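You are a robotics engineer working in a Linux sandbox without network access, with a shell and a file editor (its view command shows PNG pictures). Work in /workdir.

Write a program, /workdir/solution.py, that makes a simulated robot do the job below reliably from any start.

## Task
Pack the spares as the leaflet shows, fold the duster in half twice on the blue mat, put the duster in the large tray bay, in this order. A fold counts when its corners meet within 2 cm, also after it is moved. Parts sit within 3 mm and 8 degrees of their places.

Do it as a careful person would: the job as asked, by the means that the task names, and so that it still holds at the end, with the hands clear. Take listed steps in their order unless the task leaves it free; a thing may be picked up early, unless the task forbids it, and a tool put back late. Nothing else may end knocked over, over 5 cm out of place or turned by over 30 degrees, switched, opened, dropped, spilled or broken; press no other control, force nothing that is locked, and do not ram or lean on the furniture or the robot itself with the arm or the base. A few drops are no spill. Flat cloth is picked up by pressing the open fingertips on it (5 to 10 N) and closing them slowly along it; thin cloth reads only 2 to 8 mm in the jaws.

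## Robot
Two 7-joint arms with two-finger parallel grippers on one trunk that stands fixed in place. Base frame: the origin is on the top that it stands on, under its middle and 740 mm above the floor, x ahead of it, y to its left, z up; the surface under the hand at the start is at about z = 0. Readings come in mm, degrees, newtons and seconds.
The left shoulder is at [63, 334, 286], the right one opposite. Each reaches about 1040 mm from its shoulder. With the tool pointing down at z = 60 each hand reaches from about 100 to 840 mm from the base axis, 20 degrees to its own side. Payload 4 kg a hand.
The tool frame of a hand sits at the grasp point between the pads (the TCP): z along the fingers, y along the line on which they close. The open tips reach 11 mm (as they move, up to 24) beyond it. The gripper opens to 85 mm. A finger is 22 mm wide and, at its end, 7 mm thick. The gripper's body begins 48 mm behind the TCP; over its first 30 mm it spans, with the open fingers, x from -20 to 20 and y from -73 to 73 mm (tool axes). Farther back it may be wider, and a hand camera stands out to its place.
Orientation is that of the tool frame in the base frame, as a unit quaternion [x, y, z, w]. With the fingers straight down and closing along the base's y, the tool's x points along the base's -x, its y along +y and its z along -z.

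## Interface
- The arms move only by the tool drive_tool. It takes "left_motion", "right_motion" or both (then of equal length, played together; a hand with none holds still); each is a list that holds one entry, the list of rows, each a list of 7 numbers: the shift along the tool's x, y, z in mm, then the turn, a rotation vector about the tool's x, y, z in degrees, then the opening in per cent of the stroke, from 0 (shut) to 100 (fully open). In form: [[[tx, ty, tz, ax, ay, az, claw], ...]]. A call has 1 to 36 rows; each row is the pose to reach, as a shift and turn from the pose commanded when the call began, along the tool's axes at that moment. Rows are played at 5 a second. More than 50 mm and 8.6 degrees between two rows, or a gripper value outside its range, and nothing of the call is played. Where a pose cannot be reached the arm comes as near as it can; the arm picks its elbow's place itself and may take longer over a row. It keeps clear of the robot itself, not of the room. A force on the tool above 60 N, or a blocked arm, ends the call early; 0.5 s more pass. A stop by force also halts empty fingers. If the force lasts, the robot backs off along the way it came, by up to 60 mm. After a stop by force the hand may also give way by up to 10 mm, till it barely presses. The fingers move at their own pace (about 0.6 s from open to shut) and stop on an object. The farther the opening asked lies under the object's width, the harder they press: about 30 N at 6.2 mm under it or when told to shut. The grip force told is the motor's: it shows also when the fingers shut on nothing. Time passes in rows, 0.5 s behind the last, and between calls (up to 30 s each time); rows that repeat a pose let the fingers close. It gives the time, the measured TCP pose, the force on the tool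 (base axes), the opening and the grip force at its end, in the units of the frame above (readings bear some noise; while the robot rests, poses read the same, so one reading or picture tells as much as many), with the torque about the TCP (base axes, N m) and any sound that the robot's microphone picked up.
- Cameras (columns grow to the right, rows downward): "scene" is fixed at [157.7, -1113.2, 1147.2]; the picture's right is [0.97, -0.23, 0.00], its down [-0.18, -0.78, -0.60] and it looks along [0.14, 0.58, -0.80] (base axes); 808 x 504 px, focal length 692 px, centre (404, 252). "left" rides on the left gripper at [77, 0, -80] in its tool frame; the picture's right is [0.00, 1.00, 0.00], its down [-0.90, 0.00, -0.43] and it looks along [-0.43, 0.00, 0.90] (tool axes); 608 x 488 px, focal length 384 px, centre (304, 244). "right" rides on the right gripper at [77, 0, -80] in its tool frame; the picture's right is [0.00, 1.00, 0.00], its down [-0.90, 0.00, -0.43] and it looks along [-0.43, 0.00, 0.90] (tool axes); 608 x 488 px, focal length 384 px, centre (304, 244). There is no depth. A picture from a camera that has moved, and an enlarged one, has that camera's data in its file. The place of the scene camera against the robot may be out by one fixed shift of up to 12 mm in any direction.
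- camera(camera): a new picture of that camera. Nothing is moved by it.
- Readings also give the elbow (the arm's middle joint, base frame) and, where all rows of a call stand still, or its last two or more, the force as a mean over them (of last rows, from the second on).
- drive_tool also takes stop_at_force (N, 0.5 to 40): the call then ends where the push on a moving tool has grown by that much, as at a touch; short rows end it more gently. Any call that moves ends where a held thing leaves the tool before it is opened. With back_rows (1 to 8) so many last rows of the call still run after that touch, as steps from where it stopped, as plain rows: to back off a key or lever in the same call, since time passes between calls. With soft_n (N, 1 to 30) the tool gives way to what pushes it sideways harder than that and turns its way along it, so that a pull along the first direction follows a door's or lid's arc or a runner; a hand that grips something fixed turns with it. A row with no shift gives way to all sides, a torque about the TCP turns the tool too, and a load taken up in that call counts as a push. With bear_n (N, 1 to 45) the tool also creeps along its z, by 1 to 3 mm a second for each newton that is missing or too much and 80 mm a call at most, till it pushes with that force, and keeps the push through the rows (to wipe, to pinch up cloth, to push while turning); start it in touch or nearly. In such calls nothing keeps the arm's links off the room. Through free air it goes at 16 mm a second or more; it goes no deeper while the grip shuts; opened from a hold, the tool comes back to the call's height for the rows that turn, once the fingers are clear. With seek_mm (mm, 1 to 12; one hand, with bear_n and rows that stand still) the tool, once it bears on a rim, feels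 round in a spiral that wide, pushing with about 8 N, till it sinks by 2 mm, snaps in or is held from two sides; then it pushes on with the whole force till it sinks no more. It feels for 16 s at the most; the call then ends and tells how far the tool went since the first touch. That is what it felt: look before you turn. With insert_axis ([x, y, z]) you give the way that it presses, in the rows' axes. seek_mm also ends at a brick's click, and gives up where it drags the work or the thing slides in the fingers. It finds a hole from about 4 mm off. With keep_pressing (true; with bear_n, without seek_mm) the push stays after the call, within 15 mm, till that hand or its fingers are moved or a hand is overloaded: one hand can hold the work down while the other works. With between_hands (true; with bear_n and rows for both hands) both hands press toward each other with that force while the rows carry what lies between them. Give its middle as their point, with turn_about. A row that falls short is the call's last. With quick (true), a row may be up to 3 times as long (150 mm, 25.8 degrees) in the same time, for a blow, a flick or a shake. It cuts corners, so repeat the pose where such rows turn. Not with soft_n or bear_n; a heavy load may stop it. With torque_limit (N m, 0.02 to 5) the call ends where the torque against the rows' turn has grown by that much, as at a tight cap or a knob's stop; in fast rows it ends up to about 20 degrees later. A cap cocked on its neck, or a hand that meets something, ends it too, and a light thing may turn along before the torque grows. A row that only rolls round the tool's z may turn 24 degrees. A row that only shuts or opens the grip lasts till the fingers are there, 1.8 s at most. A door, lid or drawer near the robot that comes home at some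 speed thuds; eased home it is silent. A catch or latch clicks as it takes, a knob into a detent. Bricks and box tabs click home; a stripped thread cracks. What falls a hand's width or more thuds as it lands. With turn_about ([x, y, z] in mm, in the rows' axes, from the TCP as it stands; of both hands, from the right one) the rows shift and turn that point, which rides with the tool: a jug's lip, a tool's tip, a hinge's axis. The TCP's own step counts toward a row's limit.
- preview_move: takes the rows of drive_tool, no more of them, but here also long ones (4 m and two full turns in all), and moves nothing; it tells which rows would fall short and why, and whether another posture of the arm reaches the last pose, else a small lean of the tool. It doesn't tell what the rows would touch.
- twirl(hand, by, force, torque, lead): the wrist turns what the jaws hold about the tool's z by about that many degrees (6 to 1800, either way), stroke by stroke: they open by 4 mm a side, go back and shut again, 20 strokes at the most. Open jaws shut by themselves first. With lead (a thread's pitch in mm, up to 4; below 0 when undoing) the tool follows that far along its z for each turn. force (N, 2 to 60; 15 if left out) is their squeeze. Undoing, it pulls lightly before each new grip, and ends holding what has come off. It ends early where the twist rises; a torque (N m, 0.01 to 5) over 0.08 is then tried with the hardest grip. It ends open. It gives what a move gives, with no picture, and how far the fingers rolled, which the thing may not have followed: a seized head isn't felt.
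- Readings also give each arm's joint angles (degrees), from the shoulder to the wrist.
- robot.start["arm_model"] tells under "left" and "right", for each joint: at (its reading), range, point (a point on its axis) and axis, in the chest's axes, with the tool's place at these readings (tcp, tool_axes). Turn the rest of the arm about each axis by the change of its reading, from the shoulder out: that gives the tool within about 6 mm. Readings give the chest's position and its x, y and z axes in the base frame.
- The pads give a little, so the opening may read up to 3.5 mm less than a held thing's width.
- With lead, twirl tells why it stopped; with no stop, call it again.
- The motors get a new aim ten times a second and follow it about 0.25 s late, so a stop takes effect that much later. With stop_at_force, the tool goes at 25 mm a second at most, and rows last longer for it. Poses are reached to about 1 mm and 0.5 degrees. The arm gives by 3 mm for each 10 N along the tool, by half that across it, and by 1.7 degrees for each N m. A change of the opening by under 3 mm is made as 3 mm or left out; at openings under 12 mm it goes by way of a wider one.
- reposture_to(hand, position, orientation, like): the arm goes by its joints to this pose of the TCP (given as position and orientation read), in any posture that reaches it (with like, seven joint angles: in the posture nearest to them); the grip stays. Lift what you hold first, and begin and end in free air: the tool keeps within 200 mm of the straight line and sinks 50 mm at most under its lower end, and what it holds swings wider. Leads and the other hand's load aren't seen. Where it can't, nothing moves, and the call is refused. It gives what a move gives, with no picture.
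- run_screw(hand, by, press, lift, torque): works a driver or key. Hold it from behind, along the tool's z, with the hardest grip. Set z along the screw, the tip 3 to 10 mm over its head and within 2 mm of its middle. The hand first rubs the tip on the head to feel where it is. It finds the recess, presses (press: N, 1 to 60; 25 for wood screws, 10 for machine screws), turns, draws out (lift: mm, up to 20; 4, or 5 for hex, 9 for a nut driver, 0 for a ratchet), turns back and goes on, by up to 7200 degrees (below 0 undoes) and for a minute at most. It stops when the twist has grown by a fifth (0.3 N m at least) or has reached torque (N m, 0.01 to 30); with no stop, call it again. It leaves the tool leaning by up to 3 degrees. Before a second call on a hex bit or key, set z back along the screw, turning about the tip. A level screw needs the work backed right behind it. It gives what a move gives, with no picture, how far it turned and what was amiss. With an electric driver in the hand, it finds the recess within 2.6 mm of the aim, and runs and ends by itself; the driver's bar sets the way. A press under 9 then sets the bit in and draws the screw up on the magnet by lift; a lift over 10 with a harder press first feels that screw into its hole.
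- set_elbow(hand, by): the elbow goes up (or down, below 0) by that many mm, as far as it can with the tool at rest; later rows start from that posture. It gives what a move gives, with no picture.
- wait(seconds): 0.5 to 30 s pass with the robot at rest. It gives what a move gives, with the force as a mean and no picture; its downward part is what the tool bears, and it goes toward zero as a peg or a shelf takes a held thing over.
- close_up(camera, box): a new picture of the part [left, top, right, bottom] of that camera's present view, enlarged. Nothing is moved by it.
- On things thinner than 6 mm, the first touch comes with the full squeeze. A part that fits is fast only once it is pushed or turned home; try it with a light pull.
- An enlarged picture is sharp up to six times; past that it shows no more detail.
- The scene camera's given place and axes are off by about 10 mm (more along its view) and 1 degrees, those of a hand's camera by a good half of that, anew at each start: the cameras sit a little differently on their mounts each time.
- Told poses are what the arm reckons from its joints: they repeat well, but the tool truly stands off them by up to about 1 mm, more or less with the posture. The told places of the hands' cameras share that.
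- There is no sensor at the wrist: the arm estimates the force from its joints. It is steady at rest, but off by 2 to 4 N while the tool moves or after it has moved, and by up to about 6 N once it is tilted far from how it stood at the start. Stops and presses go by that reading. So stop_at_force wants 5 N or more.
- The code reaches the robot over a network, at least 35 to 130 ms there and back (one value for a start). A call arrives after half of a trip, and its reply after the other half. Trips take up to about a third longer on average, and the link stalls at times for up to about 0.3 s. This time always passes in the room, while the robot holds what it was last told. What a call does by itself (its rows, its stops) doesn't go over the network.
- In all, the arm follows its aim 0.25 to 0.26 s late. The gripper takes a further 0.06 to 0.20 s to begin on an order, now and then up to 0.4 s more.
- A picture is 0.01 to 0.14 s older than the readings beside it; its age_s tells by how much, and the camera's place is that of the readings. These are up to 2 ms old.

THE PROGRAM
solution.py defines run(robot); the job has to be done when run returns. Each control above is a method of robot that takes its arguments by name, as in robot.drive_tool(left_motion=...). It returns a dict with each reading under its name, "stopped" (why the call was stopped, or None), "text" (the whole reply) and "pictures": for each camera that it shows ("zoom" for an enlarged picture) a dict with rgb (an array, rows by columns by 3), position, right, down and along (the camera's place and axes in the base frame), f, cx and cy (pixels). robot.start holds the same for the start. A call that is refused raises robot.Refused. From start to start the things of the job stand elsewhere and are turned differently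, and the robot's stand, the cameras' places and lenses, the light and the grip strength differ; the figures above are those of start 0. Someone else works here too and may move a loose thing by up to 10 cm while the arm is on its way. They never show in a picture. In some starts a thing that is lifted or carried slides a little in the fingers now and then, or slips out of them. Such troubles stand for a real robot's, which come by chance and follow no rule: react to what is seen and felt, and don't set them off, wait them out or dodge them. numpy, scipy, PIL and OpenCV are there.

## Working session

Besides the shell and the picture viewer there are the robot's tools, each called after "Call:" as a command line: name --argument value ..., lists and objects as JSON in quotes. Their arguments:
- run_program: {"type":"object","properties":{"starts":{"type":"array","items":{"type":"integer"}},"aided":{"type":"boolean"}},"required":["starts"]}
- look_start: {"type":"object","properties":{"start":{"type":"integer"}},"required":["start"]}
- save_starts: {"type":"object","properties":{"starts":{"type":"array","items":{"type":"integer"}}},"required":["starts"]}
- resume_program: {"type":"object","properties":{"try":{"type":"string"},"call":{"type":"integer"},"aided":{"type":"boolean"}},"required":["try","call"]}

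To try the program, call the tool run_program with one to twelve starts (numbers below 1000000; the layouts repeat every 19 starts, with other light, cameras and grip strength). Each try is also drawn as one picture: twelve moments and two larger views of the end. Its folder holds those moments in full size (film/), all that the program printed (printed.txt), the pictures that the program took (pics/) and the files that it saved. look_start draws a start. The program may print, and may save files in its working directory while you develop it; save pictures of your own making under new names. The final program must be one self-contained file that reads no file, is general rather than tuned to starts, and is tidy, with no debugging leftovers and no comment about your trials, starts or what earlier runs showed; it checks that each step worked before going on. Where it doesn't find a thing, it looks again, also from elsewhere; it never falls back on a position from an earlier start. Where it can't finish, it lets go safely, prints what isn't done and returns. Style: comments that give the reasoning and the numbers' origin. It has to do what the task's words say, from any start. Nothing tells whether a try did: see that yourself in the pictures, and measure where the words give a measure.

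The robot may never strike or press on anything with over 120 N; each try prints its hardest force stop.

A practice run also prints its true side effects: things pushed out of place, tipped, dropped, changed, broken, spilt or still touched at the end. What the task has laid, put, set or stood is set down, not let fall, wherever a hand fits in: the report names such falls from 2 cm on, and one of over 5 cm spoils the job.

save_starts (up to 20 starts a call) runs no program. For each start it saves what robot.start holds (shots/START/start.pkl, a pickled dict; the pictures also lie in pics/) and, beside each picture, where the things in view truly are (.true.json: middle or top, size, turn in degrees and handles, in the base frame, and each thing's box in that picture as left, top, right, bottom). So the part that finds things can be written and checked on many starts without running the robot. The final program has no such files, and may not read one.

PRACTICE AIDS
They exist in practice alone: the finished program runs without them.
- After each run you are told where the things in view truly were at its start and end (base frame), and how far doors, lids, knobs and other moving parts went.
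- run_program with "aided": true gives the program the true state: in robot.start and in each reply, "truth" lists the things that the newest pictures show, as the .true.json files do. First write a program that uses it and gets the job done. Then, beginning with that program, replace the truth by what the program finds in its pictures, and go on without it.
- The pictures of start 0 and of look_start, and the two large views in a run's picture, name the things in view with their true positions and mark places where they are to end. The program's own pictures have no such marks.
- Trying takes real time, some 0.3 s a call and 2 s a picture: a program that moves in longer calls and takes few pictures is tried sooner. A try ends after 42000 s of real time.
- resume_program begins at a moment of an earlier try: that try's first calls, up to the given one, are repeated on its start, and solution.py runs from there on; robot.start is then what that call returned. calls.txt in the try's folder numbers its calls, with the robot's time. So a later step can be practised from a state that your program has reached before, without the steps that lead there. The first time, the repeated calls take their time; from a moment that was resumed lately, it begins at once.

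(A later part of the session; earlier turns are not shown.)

Call:
run_program --starts '[119,120,121,122,123,124,125,126,127,128,129,130]' --aided true

```text
start 119: the program ran to its end; ended at 512 s after 234 calls; force stops 0; side effects: none; picture: runs/202_start119/film.png
truly, at the start (base frame, mm): spares tray middle [389.0, -438.0, 12.0], turned -45.0 degrees; red wire nozzle middle [598.0, -586.0, 23.0], turned -48.0 degrees; yellow wire nozzle middle [369.0, -655.0, 23.0], turned -57.0 degrees; green wire nozzle middle [518.0, -644.0, 23.0], turned -29.0 degrees; spare sensor middle [606.0, -453.0, 23.0], turned -54.0 degrees; oil dropper middle [685.0, -488.0, 37.0], turned -16.0 degrees; grease pot middle [466.0, -682.0, 16.0], turned -34.0 degrees; test wire spool middle [532.0, -559.0, 17.0], turned -41.0 degrees; fuse pack middle [566.0, -499.0, 16.0], turned -11.0 degrees; duster middle [184.0, -192.0, 23.0], its own corners [[86.0, -217.0, 16.0], [173.0, -241.0, 5.0], [193.0, -240.0, 18.0], [220.0, -118.0, 4.0]], 24% lying open; blue mat top [159.0, -201.0, 3.0], turned -45.0 degrees; large tray bay top [344.0, -483.0, 4.0], turned -45.0 degrees; leaflet middle [588.0, -138.0, 133.0], turned -33.0 degrees
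truly, at the end (base frame, mm): spares tray middle [389.0, -438.0, 12.0], turned -45.0 degrees; red wire nozzle middle [598.0, -586.0, 23.0], turned -48.0 degrees; yellow wire nozzle middle [369.0, -655.0, 23.0], turned -57.0 degrees; green wire nozzle middle [518.0, -644.0, 23.0], turned -29.0 degrees; spare sensor middle [606.0, -453.0, 23.0], turned -54.0 degrees; oil dropper middle [685.0, -488.0, 37.0], turned -16.0 degrees; grease pot middle [466.0, -682.0, 16.0], turned -34.0 degrees; test wire spool middle [532.0, -559.0, 17.0], turned -41.0 degrees; fuse pack middle [566.0, -499.0, 16.0], turned -11.0 degrees; duster middle [355.0, -498.0, 10.0], its own corners [[360.0, -406.0, 16.0], [345.0, -397.0, 5.0], [361.0, -400.0, 7.0], [374.0, -446.0, 5.0]], 29% lying open; blue mat top [159.0, -201.0, 3.0], turned -45.0 degrees; large tray bay top [344.0, -483.0, 4.0], turned -45.0 degrees; leaflet middle [592.0, -134.0, 133.0], turned -34.0 degrees
Done: the spares are packed, and the folded duster lies in the bay.

start 120: the program ran to its end; ended at 568 s after 268 calls; force stops 0; side effects: none; picture: runs/202_start120/film.png
truly, at the start (base frame, mm): spares tray middle [389.0, -438.0, 12.0], turned -45.0 degrees; red wire nozzle middle [615.0, -474.0, 23.0], turned -31.0 degrees; yellow wire nozzle middle [413.0, -666.0, 23.0], turned -77.0 degrees; green wire nozzle middle [561.0, -465.0, 23.0], turned -75.0 degrees; spare sensor middle [615.0, -416.0, 23.0], turned -34.0 degrees; oil dropper middle [577.0, -654.0, 37.0], turned -20.0 degrees; grease pot middle [475.0, -701.0, 16.0], turned -46.0 degrees; test wire spool middle [552.0, -525.0, 17.0], turned -35.0 degrees; fuse pack middle [452.0, -638.0, 16.0], turned -69.0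 degrees; duster middle [184.0, -192.0, 23.0], its own corners [[86.0, -217.0, 16.0], [173.0, -241.0, 5.0], [193.0, -240.0, 18.0], [220.0, -118.0, 4.0]], 24% lying open; blue mat top [159.0, -201.0, 3.0], turned -45.0 degrees; large tray bay top [344.0, -483.0, 4.0], turned -45.0 degrees; leaflet middle [606.0, -135.0, 133.0], turned -55.0 degrees
truly, at the end (base frame, mm): spares tray middle [389.0, -438.0, 12.0], turned -45.0 degrees; red wire nozzle middle [615.0, -474.0, 23.0], turned -31.0 degrees; yellow wire nozzle middle [413.0, -666.0, 23.0], turned -77.0 degrees; green wire nozzle middle [561.0, -465.0, 23.0], turned -75.0 degrees; spare sensor middle [615.0, -416.0, 23.0], turned -34.0 degrees; oil dropper middle [577.0, -654.0, 37.0], turned -20.0 degrees; grease pot middle [475.0, -701.0, 16.0], turned -46.0 degrees; test wire spool middle [552.0, -525.0, 17.0], turned -35.0 degrees; fuse pack middle [452.0, -638.0, 16.0], turned -69.0 degrees; duster middle [362.0, -490.0, 11.0], its own corners [[367.0, -395.0, 11.0], [370.0, -393.0, 5.0], [370.0, -408.0, 6.0], [373.0, -412.0, 5.0]], 24% lying open; blue mat top [159.0, -201.0, 3.0], turned -45.0 degrees; large tray bay top [344.0, -483.0, 4.0], turned -45.0 degrees
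Done: the spares are packed, and the folded duster lies in the bay.

start 121: the program ran to its end; ended at 447 s after 219 calls; force stops 0; side effects: none; picture: runs/202_start121/film.png
truly, at the start (base frame, mm): spares tray middle [354.0, -403.0, 12.0], turned -45.0 degrees; red wire nozzle middle [575.0, -561.0, 23.0], turned -18.0 degrees; yellow wire nozzle middle [359.0, -650.0, 23.0], turned -48.0 degrees; green wire nozzle middle [539.0, -516.0, 23.0], turned -22.0 degrees; spare sensor middle [570.0, -323.0, 23.0], turned -23.0 degrees; oil dropper middle [484.0, -583.0, 37.0], turned -52.0 degrees; grease pot middle [453.0, -638.0, 16.0], turned -64.0 degrees; test wire spool middle [504.0, -468.0, 17.0], turned -46.0 degrees; fuse pack middle [433.0, -551.0, 16.0], turned -58.0 degrees; duster middle [148.0, -157.0, 23.0], its own corners [[51.0, -182.0, 16.0], [137.0, -205.0, 5.0], [158.0, -205.0, 18.0], [185.0, -83.0, 4.0]], 24% lying open; blue mat top [124.0, -166.0, 3.0], turned -45.0 degrees; large tray bay top [309.0, -448.0, 4.0], turned -45.0 degrees; leaflet middle [614.0, -134.0, 133.0], turned -49.0 degrees
truly, at the end (base frame, mm): spares tray middle [354.0, -403.0, 12.0], turned -45.0 degrees; red wire nozzle middle [575.0, -561.0, 23.0], turned -18.0 degrees; yellow wire nozzle middle [359.0, -650.0, 23.0], turned -48.0 degrees; green wire nozzle middle [539.0, -516.0, 23.0], turned -22.0 degrees; spare sensor middle [570.0, -323.0, 23.0], turned -23.0 degrees; oil dropper middle [484.0, -583.0, 37.0], turned -52.0 degrees; grease pot middle [453.0, -638.0, 16.0], turned -64.0 degrees; test wire spool middle [504.0, -468.0, 17.0], turned -46.0 degrees; fuse pack middle [433.0, -551.0, 16.0], turned -58.0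 degrees; duster middle [327.0, -462.0, 9.0], its own corners [[324.0, -372.0, 5.0], [331.0, -379.0, 23.0], [326.0, -367.0, 7.0], [322.0, -369.0, 6.0]], 26% lying open; blue mat top [124.0, -166.0, 3.0], turned -45.0 degrees; large tray bay top [309.0, -448.0, 4.0], turned -45.0 degrees
Done: the spares are packed, and the folded duster lies in the bay.

start 122: the program ran to its end; ended at 575 s after 246 calls; force stops 0; side effects: none; picture: runs/202_start122/film.png
truly, at the start (base frame, mm): spares tray middle [389.0, -438.0, 12.0], turned -45.0 degrees; red wire nozzle middle [523.0, -565.0, 23.0], turned -50.0 degrees; yellow wire nozzle middle [429.0, -642.0, 23.0], turned -41.0 degrees; green wire nozzle middle [533.0, -613.0, 23.0], turned -33.0 degrees; spare sensor middle [596.0, -472.0, 23.0], turned -55.0 degrees; oil dropper middle [643.0, -579.0, 37.0], turned -14.0 degrees; grease pot middle [456.0, -700.0, 16.0], turned -74.0 degrees; test wire spool middle [551.0, -527.0, 17.0], turned -66.0 degrees; fuse pack middle [458.0, -602.0, 16.0], turned -45.0 degrees; duster middle [184.0, -192.0, 23.0], its own corners [[86.0, -217.0, 16.0], [173.0, -241.0, 5.0], [193.0, -240.0, 18.0], [220.0, -118.0, 4.0]], 24% lying open; blue mat top [159.0, -201.0, 3.0], turned -45.0 degrees; large tray bay top [344.0, -483.0, 4.0], turned -45.0 degrees; leaflet middle [577.0, -136.0, 133.0], turned -48.0 degrees
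truly, at the end (base frame, mm): spares tray middle [389.0, -438.0, 12.0], turned -45.0 degrees; red wire nozzle middle [523.0, -565.0, 23.0], turned -50.0 degrees; yellow wire nozzle middle [429.0, -642.0, 23.0], turned -41.0 degrees; green wire nozzle middle [533.0, -613.0, 23.0], turned -33.0 degrees; spare sensor middle [596.0, -472.0, 23.0], turned -55.0 degrees; oil dropper middle [643.0, -579.0, 37.0], turned -14.0 degrees; grease pot middle [456.0, -700.0, 16.0], turned -74.0 degrees; test wire spool middle [551.0, -527.0, 17.0], turned -66.0 degrees; fuse pack middle [458.0, -602.0, 16.0], turned -45.0 degrees; duster middle [362.0, -497.0, 9.0], its own corners [[363.0, -405.0, 9.0], [369.0, -405.0, 7.0], [367.0, -402.0, 14.0], [365.0, -410.0, 5.0]], 25% lying open; blue mat top [159.0, -201.0, 3.0], turned -45.0 degrees; large tray bay top [344.0, -483.0, 4.0], turned -45.0 degrees; leaflet middle [577.0, -136.0, 133.0], turned -48.0 degrees
Done: the spares are packed, and the folded duster lies in the bay.

start 123: the program ran to its end; ended at 641 s after 299 calls; force stops 0; side effects: none; picture: runs/202_start123/film.png
truly, at the start (base frame, mm): spares tray middle [354.0, -403.0, 12.0], turned -45.0 degrees; red wire nozzle middle [556.0, -579.0, 23.0], turned -59.0 degrees; yellow wire nozzle middle [342.0, -650.0, 23.0], turned -50.0 degrees; green wire nozzle middle [552.0, -517.0, 23.0], turned -19.0 degrees; spare sensor middle [527.0, -463.0, 23.0], turned -31.0 degrees; oil dropper middle [606.0, -474.0, 37.0], turned -43.0 degrees; grease pot middle [410.0, -589.0, 16.0], turned -84.0 degrees; test wire spool middle [490.0, -496.0, 17.0], turned -53.0 degrees; fuse pack middle [462.0, -541.0, 16.0], turned -55.0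 degrees; duster middle [148.0, -157.0, 23.0], its own corners [[51.0, -182.0, 16.0], [137.0, -205.0, 5.0], [158.0, -205.0, 18.0], [185.0, -83.0, 4.0]], 24% lying open; blue mat top [124.0, -166.0, 3.0], turned -45.0 degrees; large tray bay top [309.0, -448.0, 4.0], turned -45.0 degrees; leaflet middle [575.0, -81.0, 133.0], turned -63.0 degrees
truly, at the end (base frame, mm): spares tray middle [354.0, -403.0, 12.0], turned -45.0 degrees; red wire nozzle middle [556.0, -579.0, 23.0], turned -59.0 degrees; yellow wire nozzle middle [342.0, -650.0, 23.0], turned -50.0 degrees; green wire nozzle middle [552.0, -517.0, 23.0], turned -19.0 degrees; spare sensor middle [527.0, -463.0, 23.0], turned -31.0 degrees; oil dropper middle [606.0, -474.0, 37.0], turned -43.0 degrees; grease pot middle [410.0, -589.0, 16.0], turned -84.0 degrees; test wire spool middle [490.0, -496.0, 17.0], turned -53.0 degrees; fuse pack middle [462.0, -541.0, 16.0], turned -55.0 degrees; duster middle [317.0, -457.0, 11.0], its own corners [[331.0, -371.0, 20.0], [313.0, -367.0, 16.0], [312.0, -365.0, 9.0], [317.0, -373.0, 5.0]], 25% lying open; blue mat top [124.0, -166.0, 3.0], turned -45.0 degrees; large tray bay top [309.0, -448.0, 4.0], turned -45.0 degrees
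Done: the spares are packed, and the folded duster lies in the bay.

start 124: the program ran to its end; ended at 403 s after 198 calls; force stops 0; side effects: none; picture: runs/202_start124/film.png
truly, at the start (base frame, mm): spares tray middle [354.0, -403.0, 12.0], turned -45.0 degrees; red wire nozzle middle [553.0, -585.0, 23.0], turned -61.0 degrees; yellow wire nozzle middle [408.0, -583.0, 23.0], turned -62.0 degrees; green wire nozzle middle [376.0, -639.0, 23.0], turned -57.0 degrees; spare sensor middle [549.0, -464.0, 23.0], turned -45.0 degrees; oil dropper middle [599.0, -555.0, 37.0], turned -60.0 degrees; grease pot middle [427.0, -663.0, 16.0], turned -32.0 degrees; test wire spool middle [489.0, -510.0, 17.0], turned -55.0 degrees; fuse pack middle [451.0, -550.0, 16.0], turned -40.0 degrees; duster middle [148.0, -157.0, 23.0], its own corners [[51.0, -182.0, 16.0], [137.0, -205.0, 5.0], [158.0, -205.0, 18.0], [185.0, -83.0, 4.0]], 24% lying open; blue mat top [124.0, -166.0, 3.0], turned -45.0 degrees; large tray bay top [309.0, -448.0, 4.0], turned -45.0 degrees; leaflet middle [590.0, -187.0, 133.0], turned -44.0 degrees
truly, at the end (base frame, mm): spares tray middle [354.0, -403.0, 12.0], turned -45.0 degrees; red wire nozzle middle [553.0, -585.0, 23.0], turned -61.0 degrees; yellow wire nozzle middle [408.0, -583.0, 23.0], turned -62.0 degrees; green wire nozzle middle [376.0, -639.0, 23.0], turned -57.0 degrees; spare sensor middle [549.0, -464.0, 23.0], turned -45.0 degrees; oil dropper middle [599.0, -555.0, 37.0], turned -60.0 degrees; grease pot middle [427.0, -663.0, 16.0], turned -32.0 degrees; test wire spool middle [489.0, -510.0, 17.0], turned -55.0 degrees; fuse pack middle [451.0, -550.0, 16.0], turned -40.0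 degrees; duster middle [186.0, -81.0, 10.0], its own corners [[157.0, 23.0, 7.0], [165.0, 16.0, 4.0], [311.0, -59.0, 1.0], [152.0, -7.0, 7.0]], 35% lying open; blue mat top [124.0, -166.0, 3.0], turned -45.0 degrees; large tray bay top [309.0, -448.0, 4.0], turned -45.0 degrees; leaflet middle [591.0, -187.0, 133.0], turned -44.0 degrees
The duster is not folded neatly enough.
Not done: the duster is not folded and put away (it does not lie in the bay with its corners together).

start 125: the program ran to its end; ended at 546 s after 253 calls; force stops 0; side effects: none; picture: runs/202_start125/film.png
truly, at the start (base frame, mm): spares tray middle [354.0, -403.0, 12.0], turned -45.0 degrees; red wire nozzle middle [521.0, -623.0, 23.0], turned -38.0 degrees; yellow wire nozzle middle [402.0, -568.0, 23.0], turned -74.0 degrees; green wire nozzle middle [565.0, -534.0, 23.0], turned -72.0 degrees; spare sensor middle [593.0, -405.0, 23.0], turned -43.0 degrees; oil dropper middle [672.0, -420.0, 37.0], turned -43.0 degrees; grease pot middle [377.0, -630.0, 16.0], turned -66.0 degrees; test wire spool middle [503.0, -507.0, 17.0], turned -62.0 degrees; fuse pack middle [476.0, -572.0, 16.0], turned -38.0 degrees; duster middle [148.0, -157.0, 23.0], its own corners [[51.0, -182.0, 16.0], [137.0, -205.0, 5.0], [158.0, -205.0, 18.0], [185.0, -83.0, 4.0]], 24% lying open; blue mat top [124.0, -166.0, 3.0], turned -45.0 degrees; large tray bay top [309.0, -448.0, 4.0], turned -45.0 degrees; leaflet middle [603.0, -113.0, 133.0], turned -47.0 degrees
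truly, at the end (base frame, mm): spares tray middle [354.0, -403.0, 12.0], turned -45.0 degrees; red wire nozzle middle [521.0, -623.0, 23.0], turned -38.0 degrees; yellow wire nozzle middle [402.0, -568.0, 23.0], turned -74.0 degrees; green wire nozzle middle [565.0, -534.0, 23.0], turned -72.0 degrees; spare sensor middle [593.0, -405.0, 23.0], turned -43.0 degrees; oil dropper middle [672.0, -420.0, 37.0], turned -43.0 degrees; grease pot middle [377.0, -630.0, 16.0], turned -66.0 degrees; test wire spool middle [503.0, -507.0, 17.0], turned -62.0 degrees; fuse pack middle [476.0, -572.0, 16.0], turned -38.0 degrees; duster middle [324.0, -463.0, 10.0], its own corners [[324.0, -363.0, 8.0], [325.0, -378.0, 7.0], [324.0, -376.0, 5.0], [330.0, -394.0, 21.0]], 27% lying open; blue mat top [124.0, -166.0, 3.0], turned -45.0 degrees; large tray bay top [309.0, -448.0, 4.0], turned -45.0 degrees
Done: the spares are packed, and the folded duster lies in the bay.

start 126: the program ran to its end; ended at 574 s after 254 calls; force stops 0; side effects: none; picture: runs/202_start126/film.png
truly, at the start (base frame, mm): spares tray middle [354.0, -403.0, 12.0], turned -45.0 degrees; red wire nozzle middle [525.0, -610.0, 23.0], turned -6.0 degrees; yellow wire nozzle middle [372.0, -654.0, 23.0], turned -81.0 degrees; green wire nozzle middle [570.0, -536.0, 23.0], turned -37.0 degrees; spare sensor middle [568.0, -404.0, 23.0], turned -69.0 degrees; oil dropper middle [628.0, -465.0, 37.0], turned -70.0 degrees; grease pot middle [453.0, -645.0, 16.0], turned -52.0 degrees; test wire spool middle [482.0, -499.0, 17.0], turned -47.0 degrees; fuse pack middle [417.0, -584.0, 16.0], turned -64.0 degrees; duster middle [148.0, -157.0, 23.0], its own corners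 [[51.0, -182.0, 16.0], [137.0, -205.0, 5.0], [158.0, -205.0, 18.0], [185.0, -83.0, 4.0]], 24% lying open; large tray bay top [309.0, -448.0, 4.0], turned -45.0 degrees; leaflet middle [591.0, -110.0, 133.0], turned -61.0 degrees
truly, at the end (base frame, mm): spares tray middle [354.0, -403.0, 12.0], turned -45.0 degrees; red wire nozzle middle [525.0, -610.0, 23.0], turned -6.0 degrees; yellow wire nozzle middle [372.0, -654.0, 23.0], turned -81.0 degrees; green wire nozzle middle [570.0, -536.0, 23.0], turned -37.0 degrees; spare sensor middle [568.0, -404.0, 23.0], turned -69.0 degrees; oil dropper middle [628.0, -465.0, 37.0], turned -70.0 degrees; grease pot middle [453.0, -645.0, 16.0], turned -52.0 degrees; test wire spool middle [482.0, -499.0, 17.0], turned -47.0 degrees; fuse pack middle [417.0, -584.0, 16.0], turned -64.0 degrees; duster middle [317.0, -462.0, 12.0], its own corners [[321.0, -371.0, 14.0], [319.0, -374.0, 5.0], [325.0, -374.0, 5.0], [325.0, -375.0, 10.0]], 23% lying open; blue mat top [124.0, -166.0, 3.0], turned -45.0 degrees; large tray bay top [309.0, -448.0, 4.0], turned -45.0 degrees
Done: the spares are packed, and the folded duster lies in the bay.

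start 127: the program ran to its end; ended at 470 s after 231 calls; force stops 0; side effects: none; picture: runs/202_start127/film.png
truly, at the start (base frame, mm): spares tray middle [354.0, -403.0, 12.0], turned -45.0 degrees; red wire nozzle middle [559.0, -437.0, 23.0], turned -19.0 degrees; yellow wire nozzle middle [373.0, -596.0, 23.0], turned -33.0 degrees; green wire nozzle middle [507.0, -633.0, 23.0], turned -28.0 degrees; spare sensor middle [578.0, -351.0, 23.0], turned -45.0 degrees; oil dropper middle [514.0, -552.0, 37.0], turned -20.0 degrees; grease pot middle [398.0, -645.0, 16.0], turned -48.0 degrees; test wire spool middle [493.0, -475.0, 17.0], turned -36.0 degrees; fuse pack middle [449.0, -601.0, 16.0], turned -58.0 degrees; duster middle [148.0, -157.0, 23.0], its own corners [[51.0, -182.0, 16.0], [137.0, -205.0, 5.0], [158.0, -205.0, 18.0], [185.0, -83.0, 4.0]], 24% lying open; blue mat top [124.0, -166.0, 3.0], turned -45.0 degrees; large tray bay top [309.0, -448.0, 4.0], turned -45.0 degrees; leaflet middle [603.0, -146.0, 133.0], turned -39.0 degrees
truly, at the end (base frame, mm): spares tray middle [354.0, -403.0, 12.0], turned -45.0 degrees; red wire nozzle middle [559.0, -437.0, 23.0], turned -19.0 degrees; yellow wire nozzle middle [373.0, -596.0, 23.0], turned -33.0 degrees; green wire nozzle middle [507.0, -633.0, 23.0], turned -28.0 degrees; spare sensor middle [578.0, -351.0, 23.0], turned -45.0 degrees; oil dropper middle [514.0, -552.0, 37.0], turned -20.0 degrees; grease pot middle [398.0, -645.0, 16.0], turned -48.0 degrees; test wire spool middle [493.0, -475.0, 17.0], turned -36.0 degrees; fuse pack middle [449.0, -601.0, 16.0], turned -58.0 degrees; duster middle [326.0, -466.0, 9.0], its own corners [[346.0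, -379.0, 17.0], [333.0, -371.0, 14.0], [329.0, -373.0, 10.0], [330.0, -378.0, 5.0]], 27% lying open; blue mat top [124.0, -166.0, 3.0], turned -45.0 degrees; large tray bay top [309.0, -448.0, 4.0], turned -45.0 degrees; leaflet middle [603.0, -146.0, 133.0], turned -39.0 degrees
Done: the spares are packed, and the folded duster lies in the bay.

start 128: the program ran to its end; ended at 578 s after 259 calls; force stops 0; side effects: none; picture: runs/202_start128/film.png
truly, at the start (base frame, mm): spares tray middle [354.0, -403.0, 12.0], turned -45.0 degrees; red wire nozzle middle [533.0, -617.0, 23.0], turned -32.0 degrees; yellow wire nozzle middle [360.0, -636.0, 23.0], turned -33.0 degrees; green wire nozzle middle [491.0, -592.0, 23.0], turned -45.0 degrees; spare sensor middle [532.0, -480.0, 23.0], turned -50.0 degrees; oil dropper middle [661.0, -452.0, 37.0], turned -53.0 degrees; grease pot middle [431.0, -642.0, 16.0], turned -54.0 degrees; test wire spool middle [595.0, -417.0, 17.0], turned -19.0 degrees; fuse pack middle [493.0, -501.0, 16.0], turned -59.0 degrees; duster middle [148.0, -157.0, 23.0], its own corners [[51.0, -182.0, 16.0], [137.0, -205.0, 5.0], [158.0, -205.0, 18.0], [185.0, -83.0, 4.0]], 24% lying open; blue mat top [124.0, -166.0, 3.0], turned -45.0 degrees; large tray bay top [309.0, -448.0, 4.0], turned -45.0 degrees; leaflet middle [593.0, -137.0, 133.0], turned -58.0 degrees
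truly, at the end (base frame, mm): spares tray middle [354.0, -403.0, 12.0], turned -45.0 degrees; red wire nozzle middle [533.0, -617.0, 23.0], turned -32.0 degrees; yellow wire nozzle middle [360.0, -636.0, 23.0], turned -33.0 degrees; green wire nozzle middle [491.0, -592.0, 23.0], turned -45.0 degrees; spare sensor middle [532.0, -480.0, 23.0], turned -50.0 degrees; oil dropper middle [661.0, -452.0, 37.0], turned -53.0 degrees; grease pot middle [431.0, -642.0, 16.0], turned -54.0 degrees; test wire spool middle [595.0, -417.0, 17.0], turned -19.0 degrees; fuse pack middle [493.0, -501.0, 16.0], turned -59.0 degrees; duster middle [218.0, -37.0, 17.0], its own corners [[363.0, -122.0, 15.0], [175.0, -43.0, 53.0], [148.0, 2.0, 4.0], [262.0, -63.0, 15.0]], 22% lying open; blue mat top [124.0, -166.0, 3.0], turned -45.0 degrees; large tray bay top [309.0, -448.0, 4.0], turned -45.0 degrees; leaflet middle [593.0, -137.0, 133.0], turned -58.0 degrees
The duster is not folded neatly enough.
An attempt at the duster broke off: practice limit.
Not done: the duster is not folded and put away (it does not lie in the bay with its corners together).

start 129: the program ran to its end; ended at 492 s after 226 calls; force stops 0; side effects: none; picture: runs/202_start129/film.png
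truly, at the start (base frame, mm): spares tray middle [354.0, -403.0, 12.0], turned -45.0 degrees; red wire nozzle middle [513.0, -630.0, 23.0], turned -35.0 degrees; yellow wire nozzle middle [381.0, -624.0, 23.0], turned -56.0 degrees; green wire nozzle middle [582.0, -563.0, 23.0], turned -51.0 degrees; spare sensor middle [600.0, -420.0, 23.0], turned -26.0 degrees; oil dropper middle [652.0, -438.0, 37.0], turned -16.0 degrees; grease pot middle [445.0, -651.0, 16.0], turned -62.0 degrees; test wire spool middle [493.0, -518.0, 17.0], turned -52.0 degrees; fuse pack middle [449.0, -560.0, 16.0], turned -26.0 degrees; duster middle [148.0, -157.0, 23.0], its own corners [[51.0, -182.0, 16.0], [137.0, -205.0, 5.0], [158.0, -205.0, 18.0], [185.0, -83.0, 4.0]], 24% lying open; blue mat top [124.0, -166.0, 3.0], turned -45.0 degrees; large tray bay top [309.0, -448.0, 4.0], turned -45.0 degrees; leaflet middle [580.0, -145.0, 133.0], turned -46.0 degrees
truly, at the end (base frame, mm): spares tray middle [354.0, -403.0, 12.0], turned -45.0 degrees; red wire nozzle middle [513.0, -630.0, 23.0], turned -35.0 degrees; yellow wire nozzle middle [381.0, -624.0, 23.0], turned -56.0 degrees; green wire nozzle middle [582.0, -563.0, 23.0], turned -51.0 degrees; spare sensor middle [600.0, -420.0, 23.0], turned -26.0 degrees; oil dropper middle [652.0, -438.0, 37.0], turned -16.0 degrees; grease pot middle [445.0, -651.0, 16.0], turned -62.0 degrees; test wire spool middle [493.0, -518.0, 17.0], turned -52.0 degrees; fuse pack middle [449.0, -560.0, 16.0], turned -26.0 degrees; duster middle [328.0, -463.0, 9.0], its own corners [[324.0, -369.0, 8.0], [331.0, -379.0, 14.0], [328.0, -372.0, 7.0], [324.0, -371.0, 7.0]], 25% lying open; blue mat top [124.0, -166.0, 3.0], turned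 -45.0 degrees; large tray bay top [309.0, -448.0, 4.0], turned -45.0 degrees; leaflet middle [580.0, -145.0, 133.0], turned -46.0 degrees
Done: the spares are packed, and the folded duster lies in the bay.

start 130: the program ran to its end; ended at 562 s after 255 calls; force stops 0; side effects: none; picture: runs/202_start130/film.png
truly, at the start (base frame, mm): spares tray middle [354.0, -403.0, 12.0], turned -45.0 degrees; red wire nozzle middle [538.0, -580.0, 23.0], turned -46.0 degrees; yellow wire nozzle middle [400.0, -603.0, 23.0], turned -41.0 degrees; green wire nozzle middle [507.0, -629.0, 23.0], turned -16.0 degrees; spare sensor middle [611.0, -355.0, 23.0], turned -37.0 degrees; oil dropper middle [649.0, -449.0, 37.0], turned -8.0 degrees; grease pot middle [406.0, -674.0, 16.0], turned -32.0 degrees; test wire spool middle [490.0, -501.0, 17.0], turned -52.0 degrees; fuse pack middle [481.0, -567.0, 16.0], turned -61.0 degrees; duster middle [148.0, -157.0, 23.0], its own corners [[51.0, -182.0, 16.0], [137.0, -205.0, 5.0], [158.0, -205.0, 18.0], [185.0, -83.0, 4.0]], 24% lying open; blue mat top [124.0, -166.0, 3.0], turned -45.0 degrees; large tray bay top [309.0, -448.0, 4.0], turned -45.0 degrees; leaflet middle [603.0, -126.0, 133.0], turned -52.0 degrees
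truly, at the end (base frame, mm): spares tray middle [354.0, -403.0, 12.0], turned -45.0 degrees; red wire nozzle middle [538.0, -580.0, 23.0], turned -46.0 degrees; yellow wire nozzle middle [400.0, -603.0, 23.0], turned -41.0 degrees; green wire nozzle middle [507.0, -629.0, 23.0], turned -16.0 degrees; spare sensor middle [611.0, -355.0, 23.0], turned -37.0 degrees; oil dropper middle [649.0, -449.0, 37.0], turned -8.0 degrees; grease pot middle [406.0, -674.0, 16.0], turned -32.0 degrees; test wire spool middle [490.0, -501.0, 17.0], turned -52.0 degrees; fuse pack middle [481.0, -567.0, 16.0], turned -61.0 degrees; duster middle [312.0, -448.0, 11.0], its own corners [[316.0, -361.0, 14.0], [320.0, -369.0, 18.0], [290.0, -355.0, 9.0], [308.0, -363.0, 6.0]], 24% lying open; blue mat top [124.0, -166.0, 3.0], turned -45.0 degrees; large tray bay top [309.0, -448.0, 4.0], turned -45.0 degrees
Done: the spares are packed, and the folded duster lies in the bay.
```

```bash
cd /workdir && ls -d runs/202_* && grep "felt\|EVEN\|MATCH\|VERDICT\|APART right" runs/202_*/log.txt | cut -c1-220 | head -150
```

```text
runs/202_start119
runs/202_start120
runs/202_start121
runs/202_start122
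runs/202_start123
runs/202_start124
runs/202_start125
runs/202_start126
runs/202_start127
runs/202_start128
runs/202_start129
runs/202_start130
runs/202_start119/log.txt:[168]  MATCH False
runs/202_start119/log.txt:[175]   felt left 4 [-102.7  147.3] 3.4 3.4 -110,154,16 -115,143,4 -110,159,7 -66,138,4 |49
runs/202_start119/log.txt:[175]  EVEN left False
runs/202_start119/log.txt:[202]  APART right 16.68 19.25 16.94 -23.55 287,0,16 271,-5,5 284,6,8 324,-18,5 |55
runs/202_start119/log.txt:[202]  VERDICT False 464
runs/202_start119/log.txt:[217]   felt right 2 [284.   -2.9] 3 3.2 3.2 3.5 3.3 3.3 287,0,16 269,-4,5 284,5,7 325,-19,5 |57
runs/202_start119/log.txt:[232]   felt right 4 [284.   -2.9] 2.2 2.6 2.5 2.5 2.2 2.2 287,0,16 270,-4,5 284,5,7 325,-18,5 |57
runs/202_start120/log.txt:[195]  MATCH True
runs/202_start120/log.txt:[202]   felt left 4 [-99.9 154.8] 3.9 4.4 -116,165,15 -114,173,4 -104,159,4 -95,157,4 |25
runs/202_start120/log.txt:[202]  EVEN left False
runs/202_start120/log.txt:[229]  APART right 7.22 8.16 11.68 -18.3 290,9,18 289,15,5 298,4,6 303,4,5 |19
runs/202_start120/log.txt:[236]   felt right 4 [293.3   2.7] 3.3 4.2 288,10,12 288,15,5 298,4,6 303,4,5 |19
runs/202_start120/log.txt:[236]  EVEN right False
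runs/202_start120/log.txt:[236]  VERDICT False 522
runs/202_start120/log.txt:[251]   felt right 2 [287.3   9.7] 2.7 3.3 3.6 3.9 4.2 4.1 286,11,12 286,15,5 297,4,6 302,4,5 |19
runs/202_start120/log.txt:[266]   felt right 4 [287.3   9.7] 2.4 2.7 3.5 3.6 4.1 4 286,11,11 286,15,5 297,4,6 302,4,5 |19
runs/202_start121/log.txt:[145]  MATCH True
runs/202_start121/log.txt:[152]   felt left 4 [-98.7 152.8] 3.9 3.7 -106,159,25 -111,164,4 -114,155,5 -102,155,4 |22
runs/202_start121/log.txt:[152]  EVEN left True
runs/202_start121/log.txt:[179]  APART right 9.57 10.94 15.17 -20.43 297,1,24 285,3,7 285,-1,6 289,-2,5 |21
runs/202_start121/log.txt:[186]   felt right 4 [297.1  -5.4] 4.1 4.2 297,1,24 285,3,7 285,-2,6 288,-2,5 |22
runs/202_start121/log.txt:[186]  EVEN right False
runs/202_start121/log.txt:[186]  VERDICT False 397
runs/202_start121/log.txt:[201]   felt right 2 [292.9  -1.1] 3.8 4.3 4.2 4.3 4.4 4.1 297,-2,23 285,2,7 284,-2,6 287,-3,5 |22
runs/202_start121/log.txt:[216]   felt right 4 [292.9  -1.1] 3.8 4.1 4 4.2 4.1 3.7 297,-3,23 285,2,7 284,-2,6 287,-3,5 |22
runs/202_start122/log.txt:[215]  MATCH True
runs/202_start122/log.txt:[222]   felt left 4 [-97.6 155.7] 3.8 3.7 -109,167,10 -106,166,5 -105,160,5 -98,158,4 |16
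runs/202_start122/log.txt:[222]  EVEN left True
runs/202_start122/log.txt:[245]  VERDICT False 573
runs/202_start123/log.txt:[232]  MATCH True
runs/202_start123/log.txt:[239]   felt left 4 [-97.7 157.3] 3.6 4.3 -107,162,17 -110,159,12 -110,159,6 -97,157,4 |17
runs/202_start123/log.txt:[239]  EVEN left False
runs/202_start123/log.txt:[266]  APART right 20.19 19.24 20.17 -24.81 296,3,21 279,-7,17 276,-7,10 285,-8,5 |25
runs/202_start123/log.txt:[266]  VERDICT False 589
runs/202_start123/log.txt:[281]   felt right 2 [295.1   0.7] 2.9 4 4.2 4.1 4.2 3.9 294,2,20 277,-8,16 275,-7,9 285,-9,5 |24
runs/202_start123/log.txt:[296]   felt right 4 [295.1   0.7] 2.6 3.4 3.6 3.8 3.9 3.9 292,1,20 276,-9,16 274,-8,9 283,-10,5 |23
runs/202_start124/log.txt:[188]  MATCH False
runs/202_start124/log.txt:[195]   felt left 4 [-100.4  152.8] 2.1 3.2 57,207,1 -92,132,7 -110,156,7 -99,157,4 |175
runs/202_start124/log.txt:[195]  EVEN left False
runs/202_start125/log.txt:[186]  MATCH True
runs/202_start125/log.txt:[193]   felt left 4 [-103.3  154. ] 3.7 3.6 -104,159,26 -113,170,8 -108,159,7 -110,158,4 |23
runs/202_start125/log.txt:[193]  EVEN left True
runs/202_start125/log.txt:[220]  APART right 18.41 19.38 15.04 -23.71 301,-9,27 279,1,9 290,-8,8 288,-7,5 |30
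runs/202_start125/log.txt:[220]  VERDICT False 492
runs/202_start125/log.txt:[235]   felt right 2 [289.7 -12.4] 3.9 4.5 4.6 4.6 4.1 4 304,-15,22 279,1,9 290,-9,8 288,-8,5 |32
runs/202_start125/log.txt:[250]   felt right 4 [289.7 -12.4] 3.8 4.2 4.3 4.5 4.1 3.3 305,-17,21 279,1,8 290,-9,7 288,-8,5 |34
runs/202_start126/log.txt:[174]  MATCH True
runs/202_start126/log.txt:[181]   felt left 4 [-98.2 153. ] 3.9 4 -108,159,16 -109,157,12 -108,158,5 -104,156,4 |13
runs/202_start126/log.txt:[181]  EVEN left True
runs/202_start126/log.txt:[208]  APART right 1.88 4.23 8.98 -22.09 291,-6,15 294,-7,11 294,-6,5 290,-11,5 |11
runs/202_start126/log.txt:[215]   felt right 4 [295.6 -12.5] 3.8 4.1 289,-6,15 294,-7,11 294,-6,5 289,-11,5 |11
runs/202_start126/log.txt:[215]  EVEN right True
runs/202_start126/log.txt:[221]  APART right 2.15 5.39 9.66 -22.2 289,-6,15 294,-7,11 294,-6,5 289,-11,5 |11
runs/202_start126/log.txt:[221]  VERDICT True 517
runs/202_start126/log.txt:[236]   felt right 2 [289.3  -5.4] 3.1 3.8 3.9 4.4 4.4 4.4 286,-6,14 293,-7,11 292,-6,5 288,-11,5 |11
runs/202_start126/log.txt:[251]   felt right 4 [289.3  -5.4] 2.7 3.2 3.8 3.8 4.1 4 286,-7,14 291,-7,10 291,-6,5 286,-11,5 |10
runs/202_start127/log.txt:[164]  MATCH True
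runs/202_start127/log.txt:[171]   felt left 4 [-98.7 153.7] 4.1 4.1 -106,162,18 -109,164,11 -109,159,8 -100,157,4 |16
runs/202_start127/log.txt:[171]  EVEN left True
runs/202_start127/log.txt:[198]  APART right 13.61 14.04 19.02 -13.34 311,3,20 296,1,18 294,-2,11 298,-5,5 |21
runs/202_start127/log.txt:[198]  VERDICT False 417
runs/202_start127/log.txt:[213]   felt right 2 [307.7   2.2] 3.3 3.9 4.2 4.2 4.4 4.4 310,6,16 294,3,14 294,-2,10 297,-6,5 |20
runs/202_start127/log.txt:[228]   felt right 4 [307.7   2.2] 3 3.7 3.9 4.1 4 4 309,5,17 294,1,14 293,-3,10 297,-6,5 |20
runs/202_start128/log.txt:[135]  MATCH False
runs/202_start128/log.txt:[139]   felt left 4 [-91.4 153.5] 0.1 0.1 -99,151,16 -131,146,8 -86,166,5 -95,155,5 |49
runs/202_start128/log.txt:[139]  EVEN left False
runs/202_start129/log.txt:[146]  MATCH True
runs/202_start129/log.txt:[153]   felt left 4 [-98.1 153.2] 3.9 4 -107,156,18 -113,158,6 -112,157,4 -105,157,4 |15
runs/202_start129/log.txt:[153]  EVEN left True
runs/202_start129/log.txt:[180]  APART right 13.22 13.94 11.12 -17.84 296,-2,17 284,-1,9 285,-3,7 289,0,7 |15
runs/202_start129/log.txt:[187]   felt right 4 [302.2  -9.9] 4 3.9 296,-2,14 284,-1,9 285,-3,7 289,0,7 |13
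runs/202_start129/log.txt:[187]  EVEN right True
runs/202_start129/log.txt:[193]  APART right 10.98 10.87 7.86 -17.48 296,-2,14 284,-1,9 285,-3,7 289,0,7 |13
runs/202_start129/log.txt:[193]  VERDICT True 436
runs/202_start129/log.txt:[208]   felt right 2 [293.6  -0.1] 3.3 3.4 3.9 4.1 4 3.7 296,-2,14 283,0,8 285,-3,7 288,0,7 |14
runs/202_start129/log.txt:[223]   felt right 4 [293.6  -0.1] 3.4 3.6 4.2 4.1 3.9 3.9 295,-3,14 283,0,8 284,-2,7 288,0,7 |14
runs/202_start130/log.txt:[190]  MATCH True
runs/202_start130/log.txt:[194]   felt left 4 [-103.2  151.9] 0 0 -107,158,18 -108,165,14 -110,156,6 -111,156,4 |15
runs/202_start130/log.txt:[194]  EVEN left False
runs/202_start130/log.txt:[222]  APART right 46.75 56.65 28.49 -23.07 288,-2,18 273,1,17 269,-8,6 251,-13,9 |40
runs/202_start130/log.txt:[222]  VERDICT False 509
runs/202_start130/log.txt:[237]   felt right 2 [296.4 -23.6] 3.4 3 3 2.9 2.6 2.5 282,-4,19 271,-1,16 268,-8,6 249,-15,9 |36
runs/202_start130/log.txt:[252]   felt right 4 [296.4 -23.6] 3.1 2.8 2.7 2.4 2.1 2.2 280,-4,18 271,-1,14 267,-8,6 249,-16,9 |34
```

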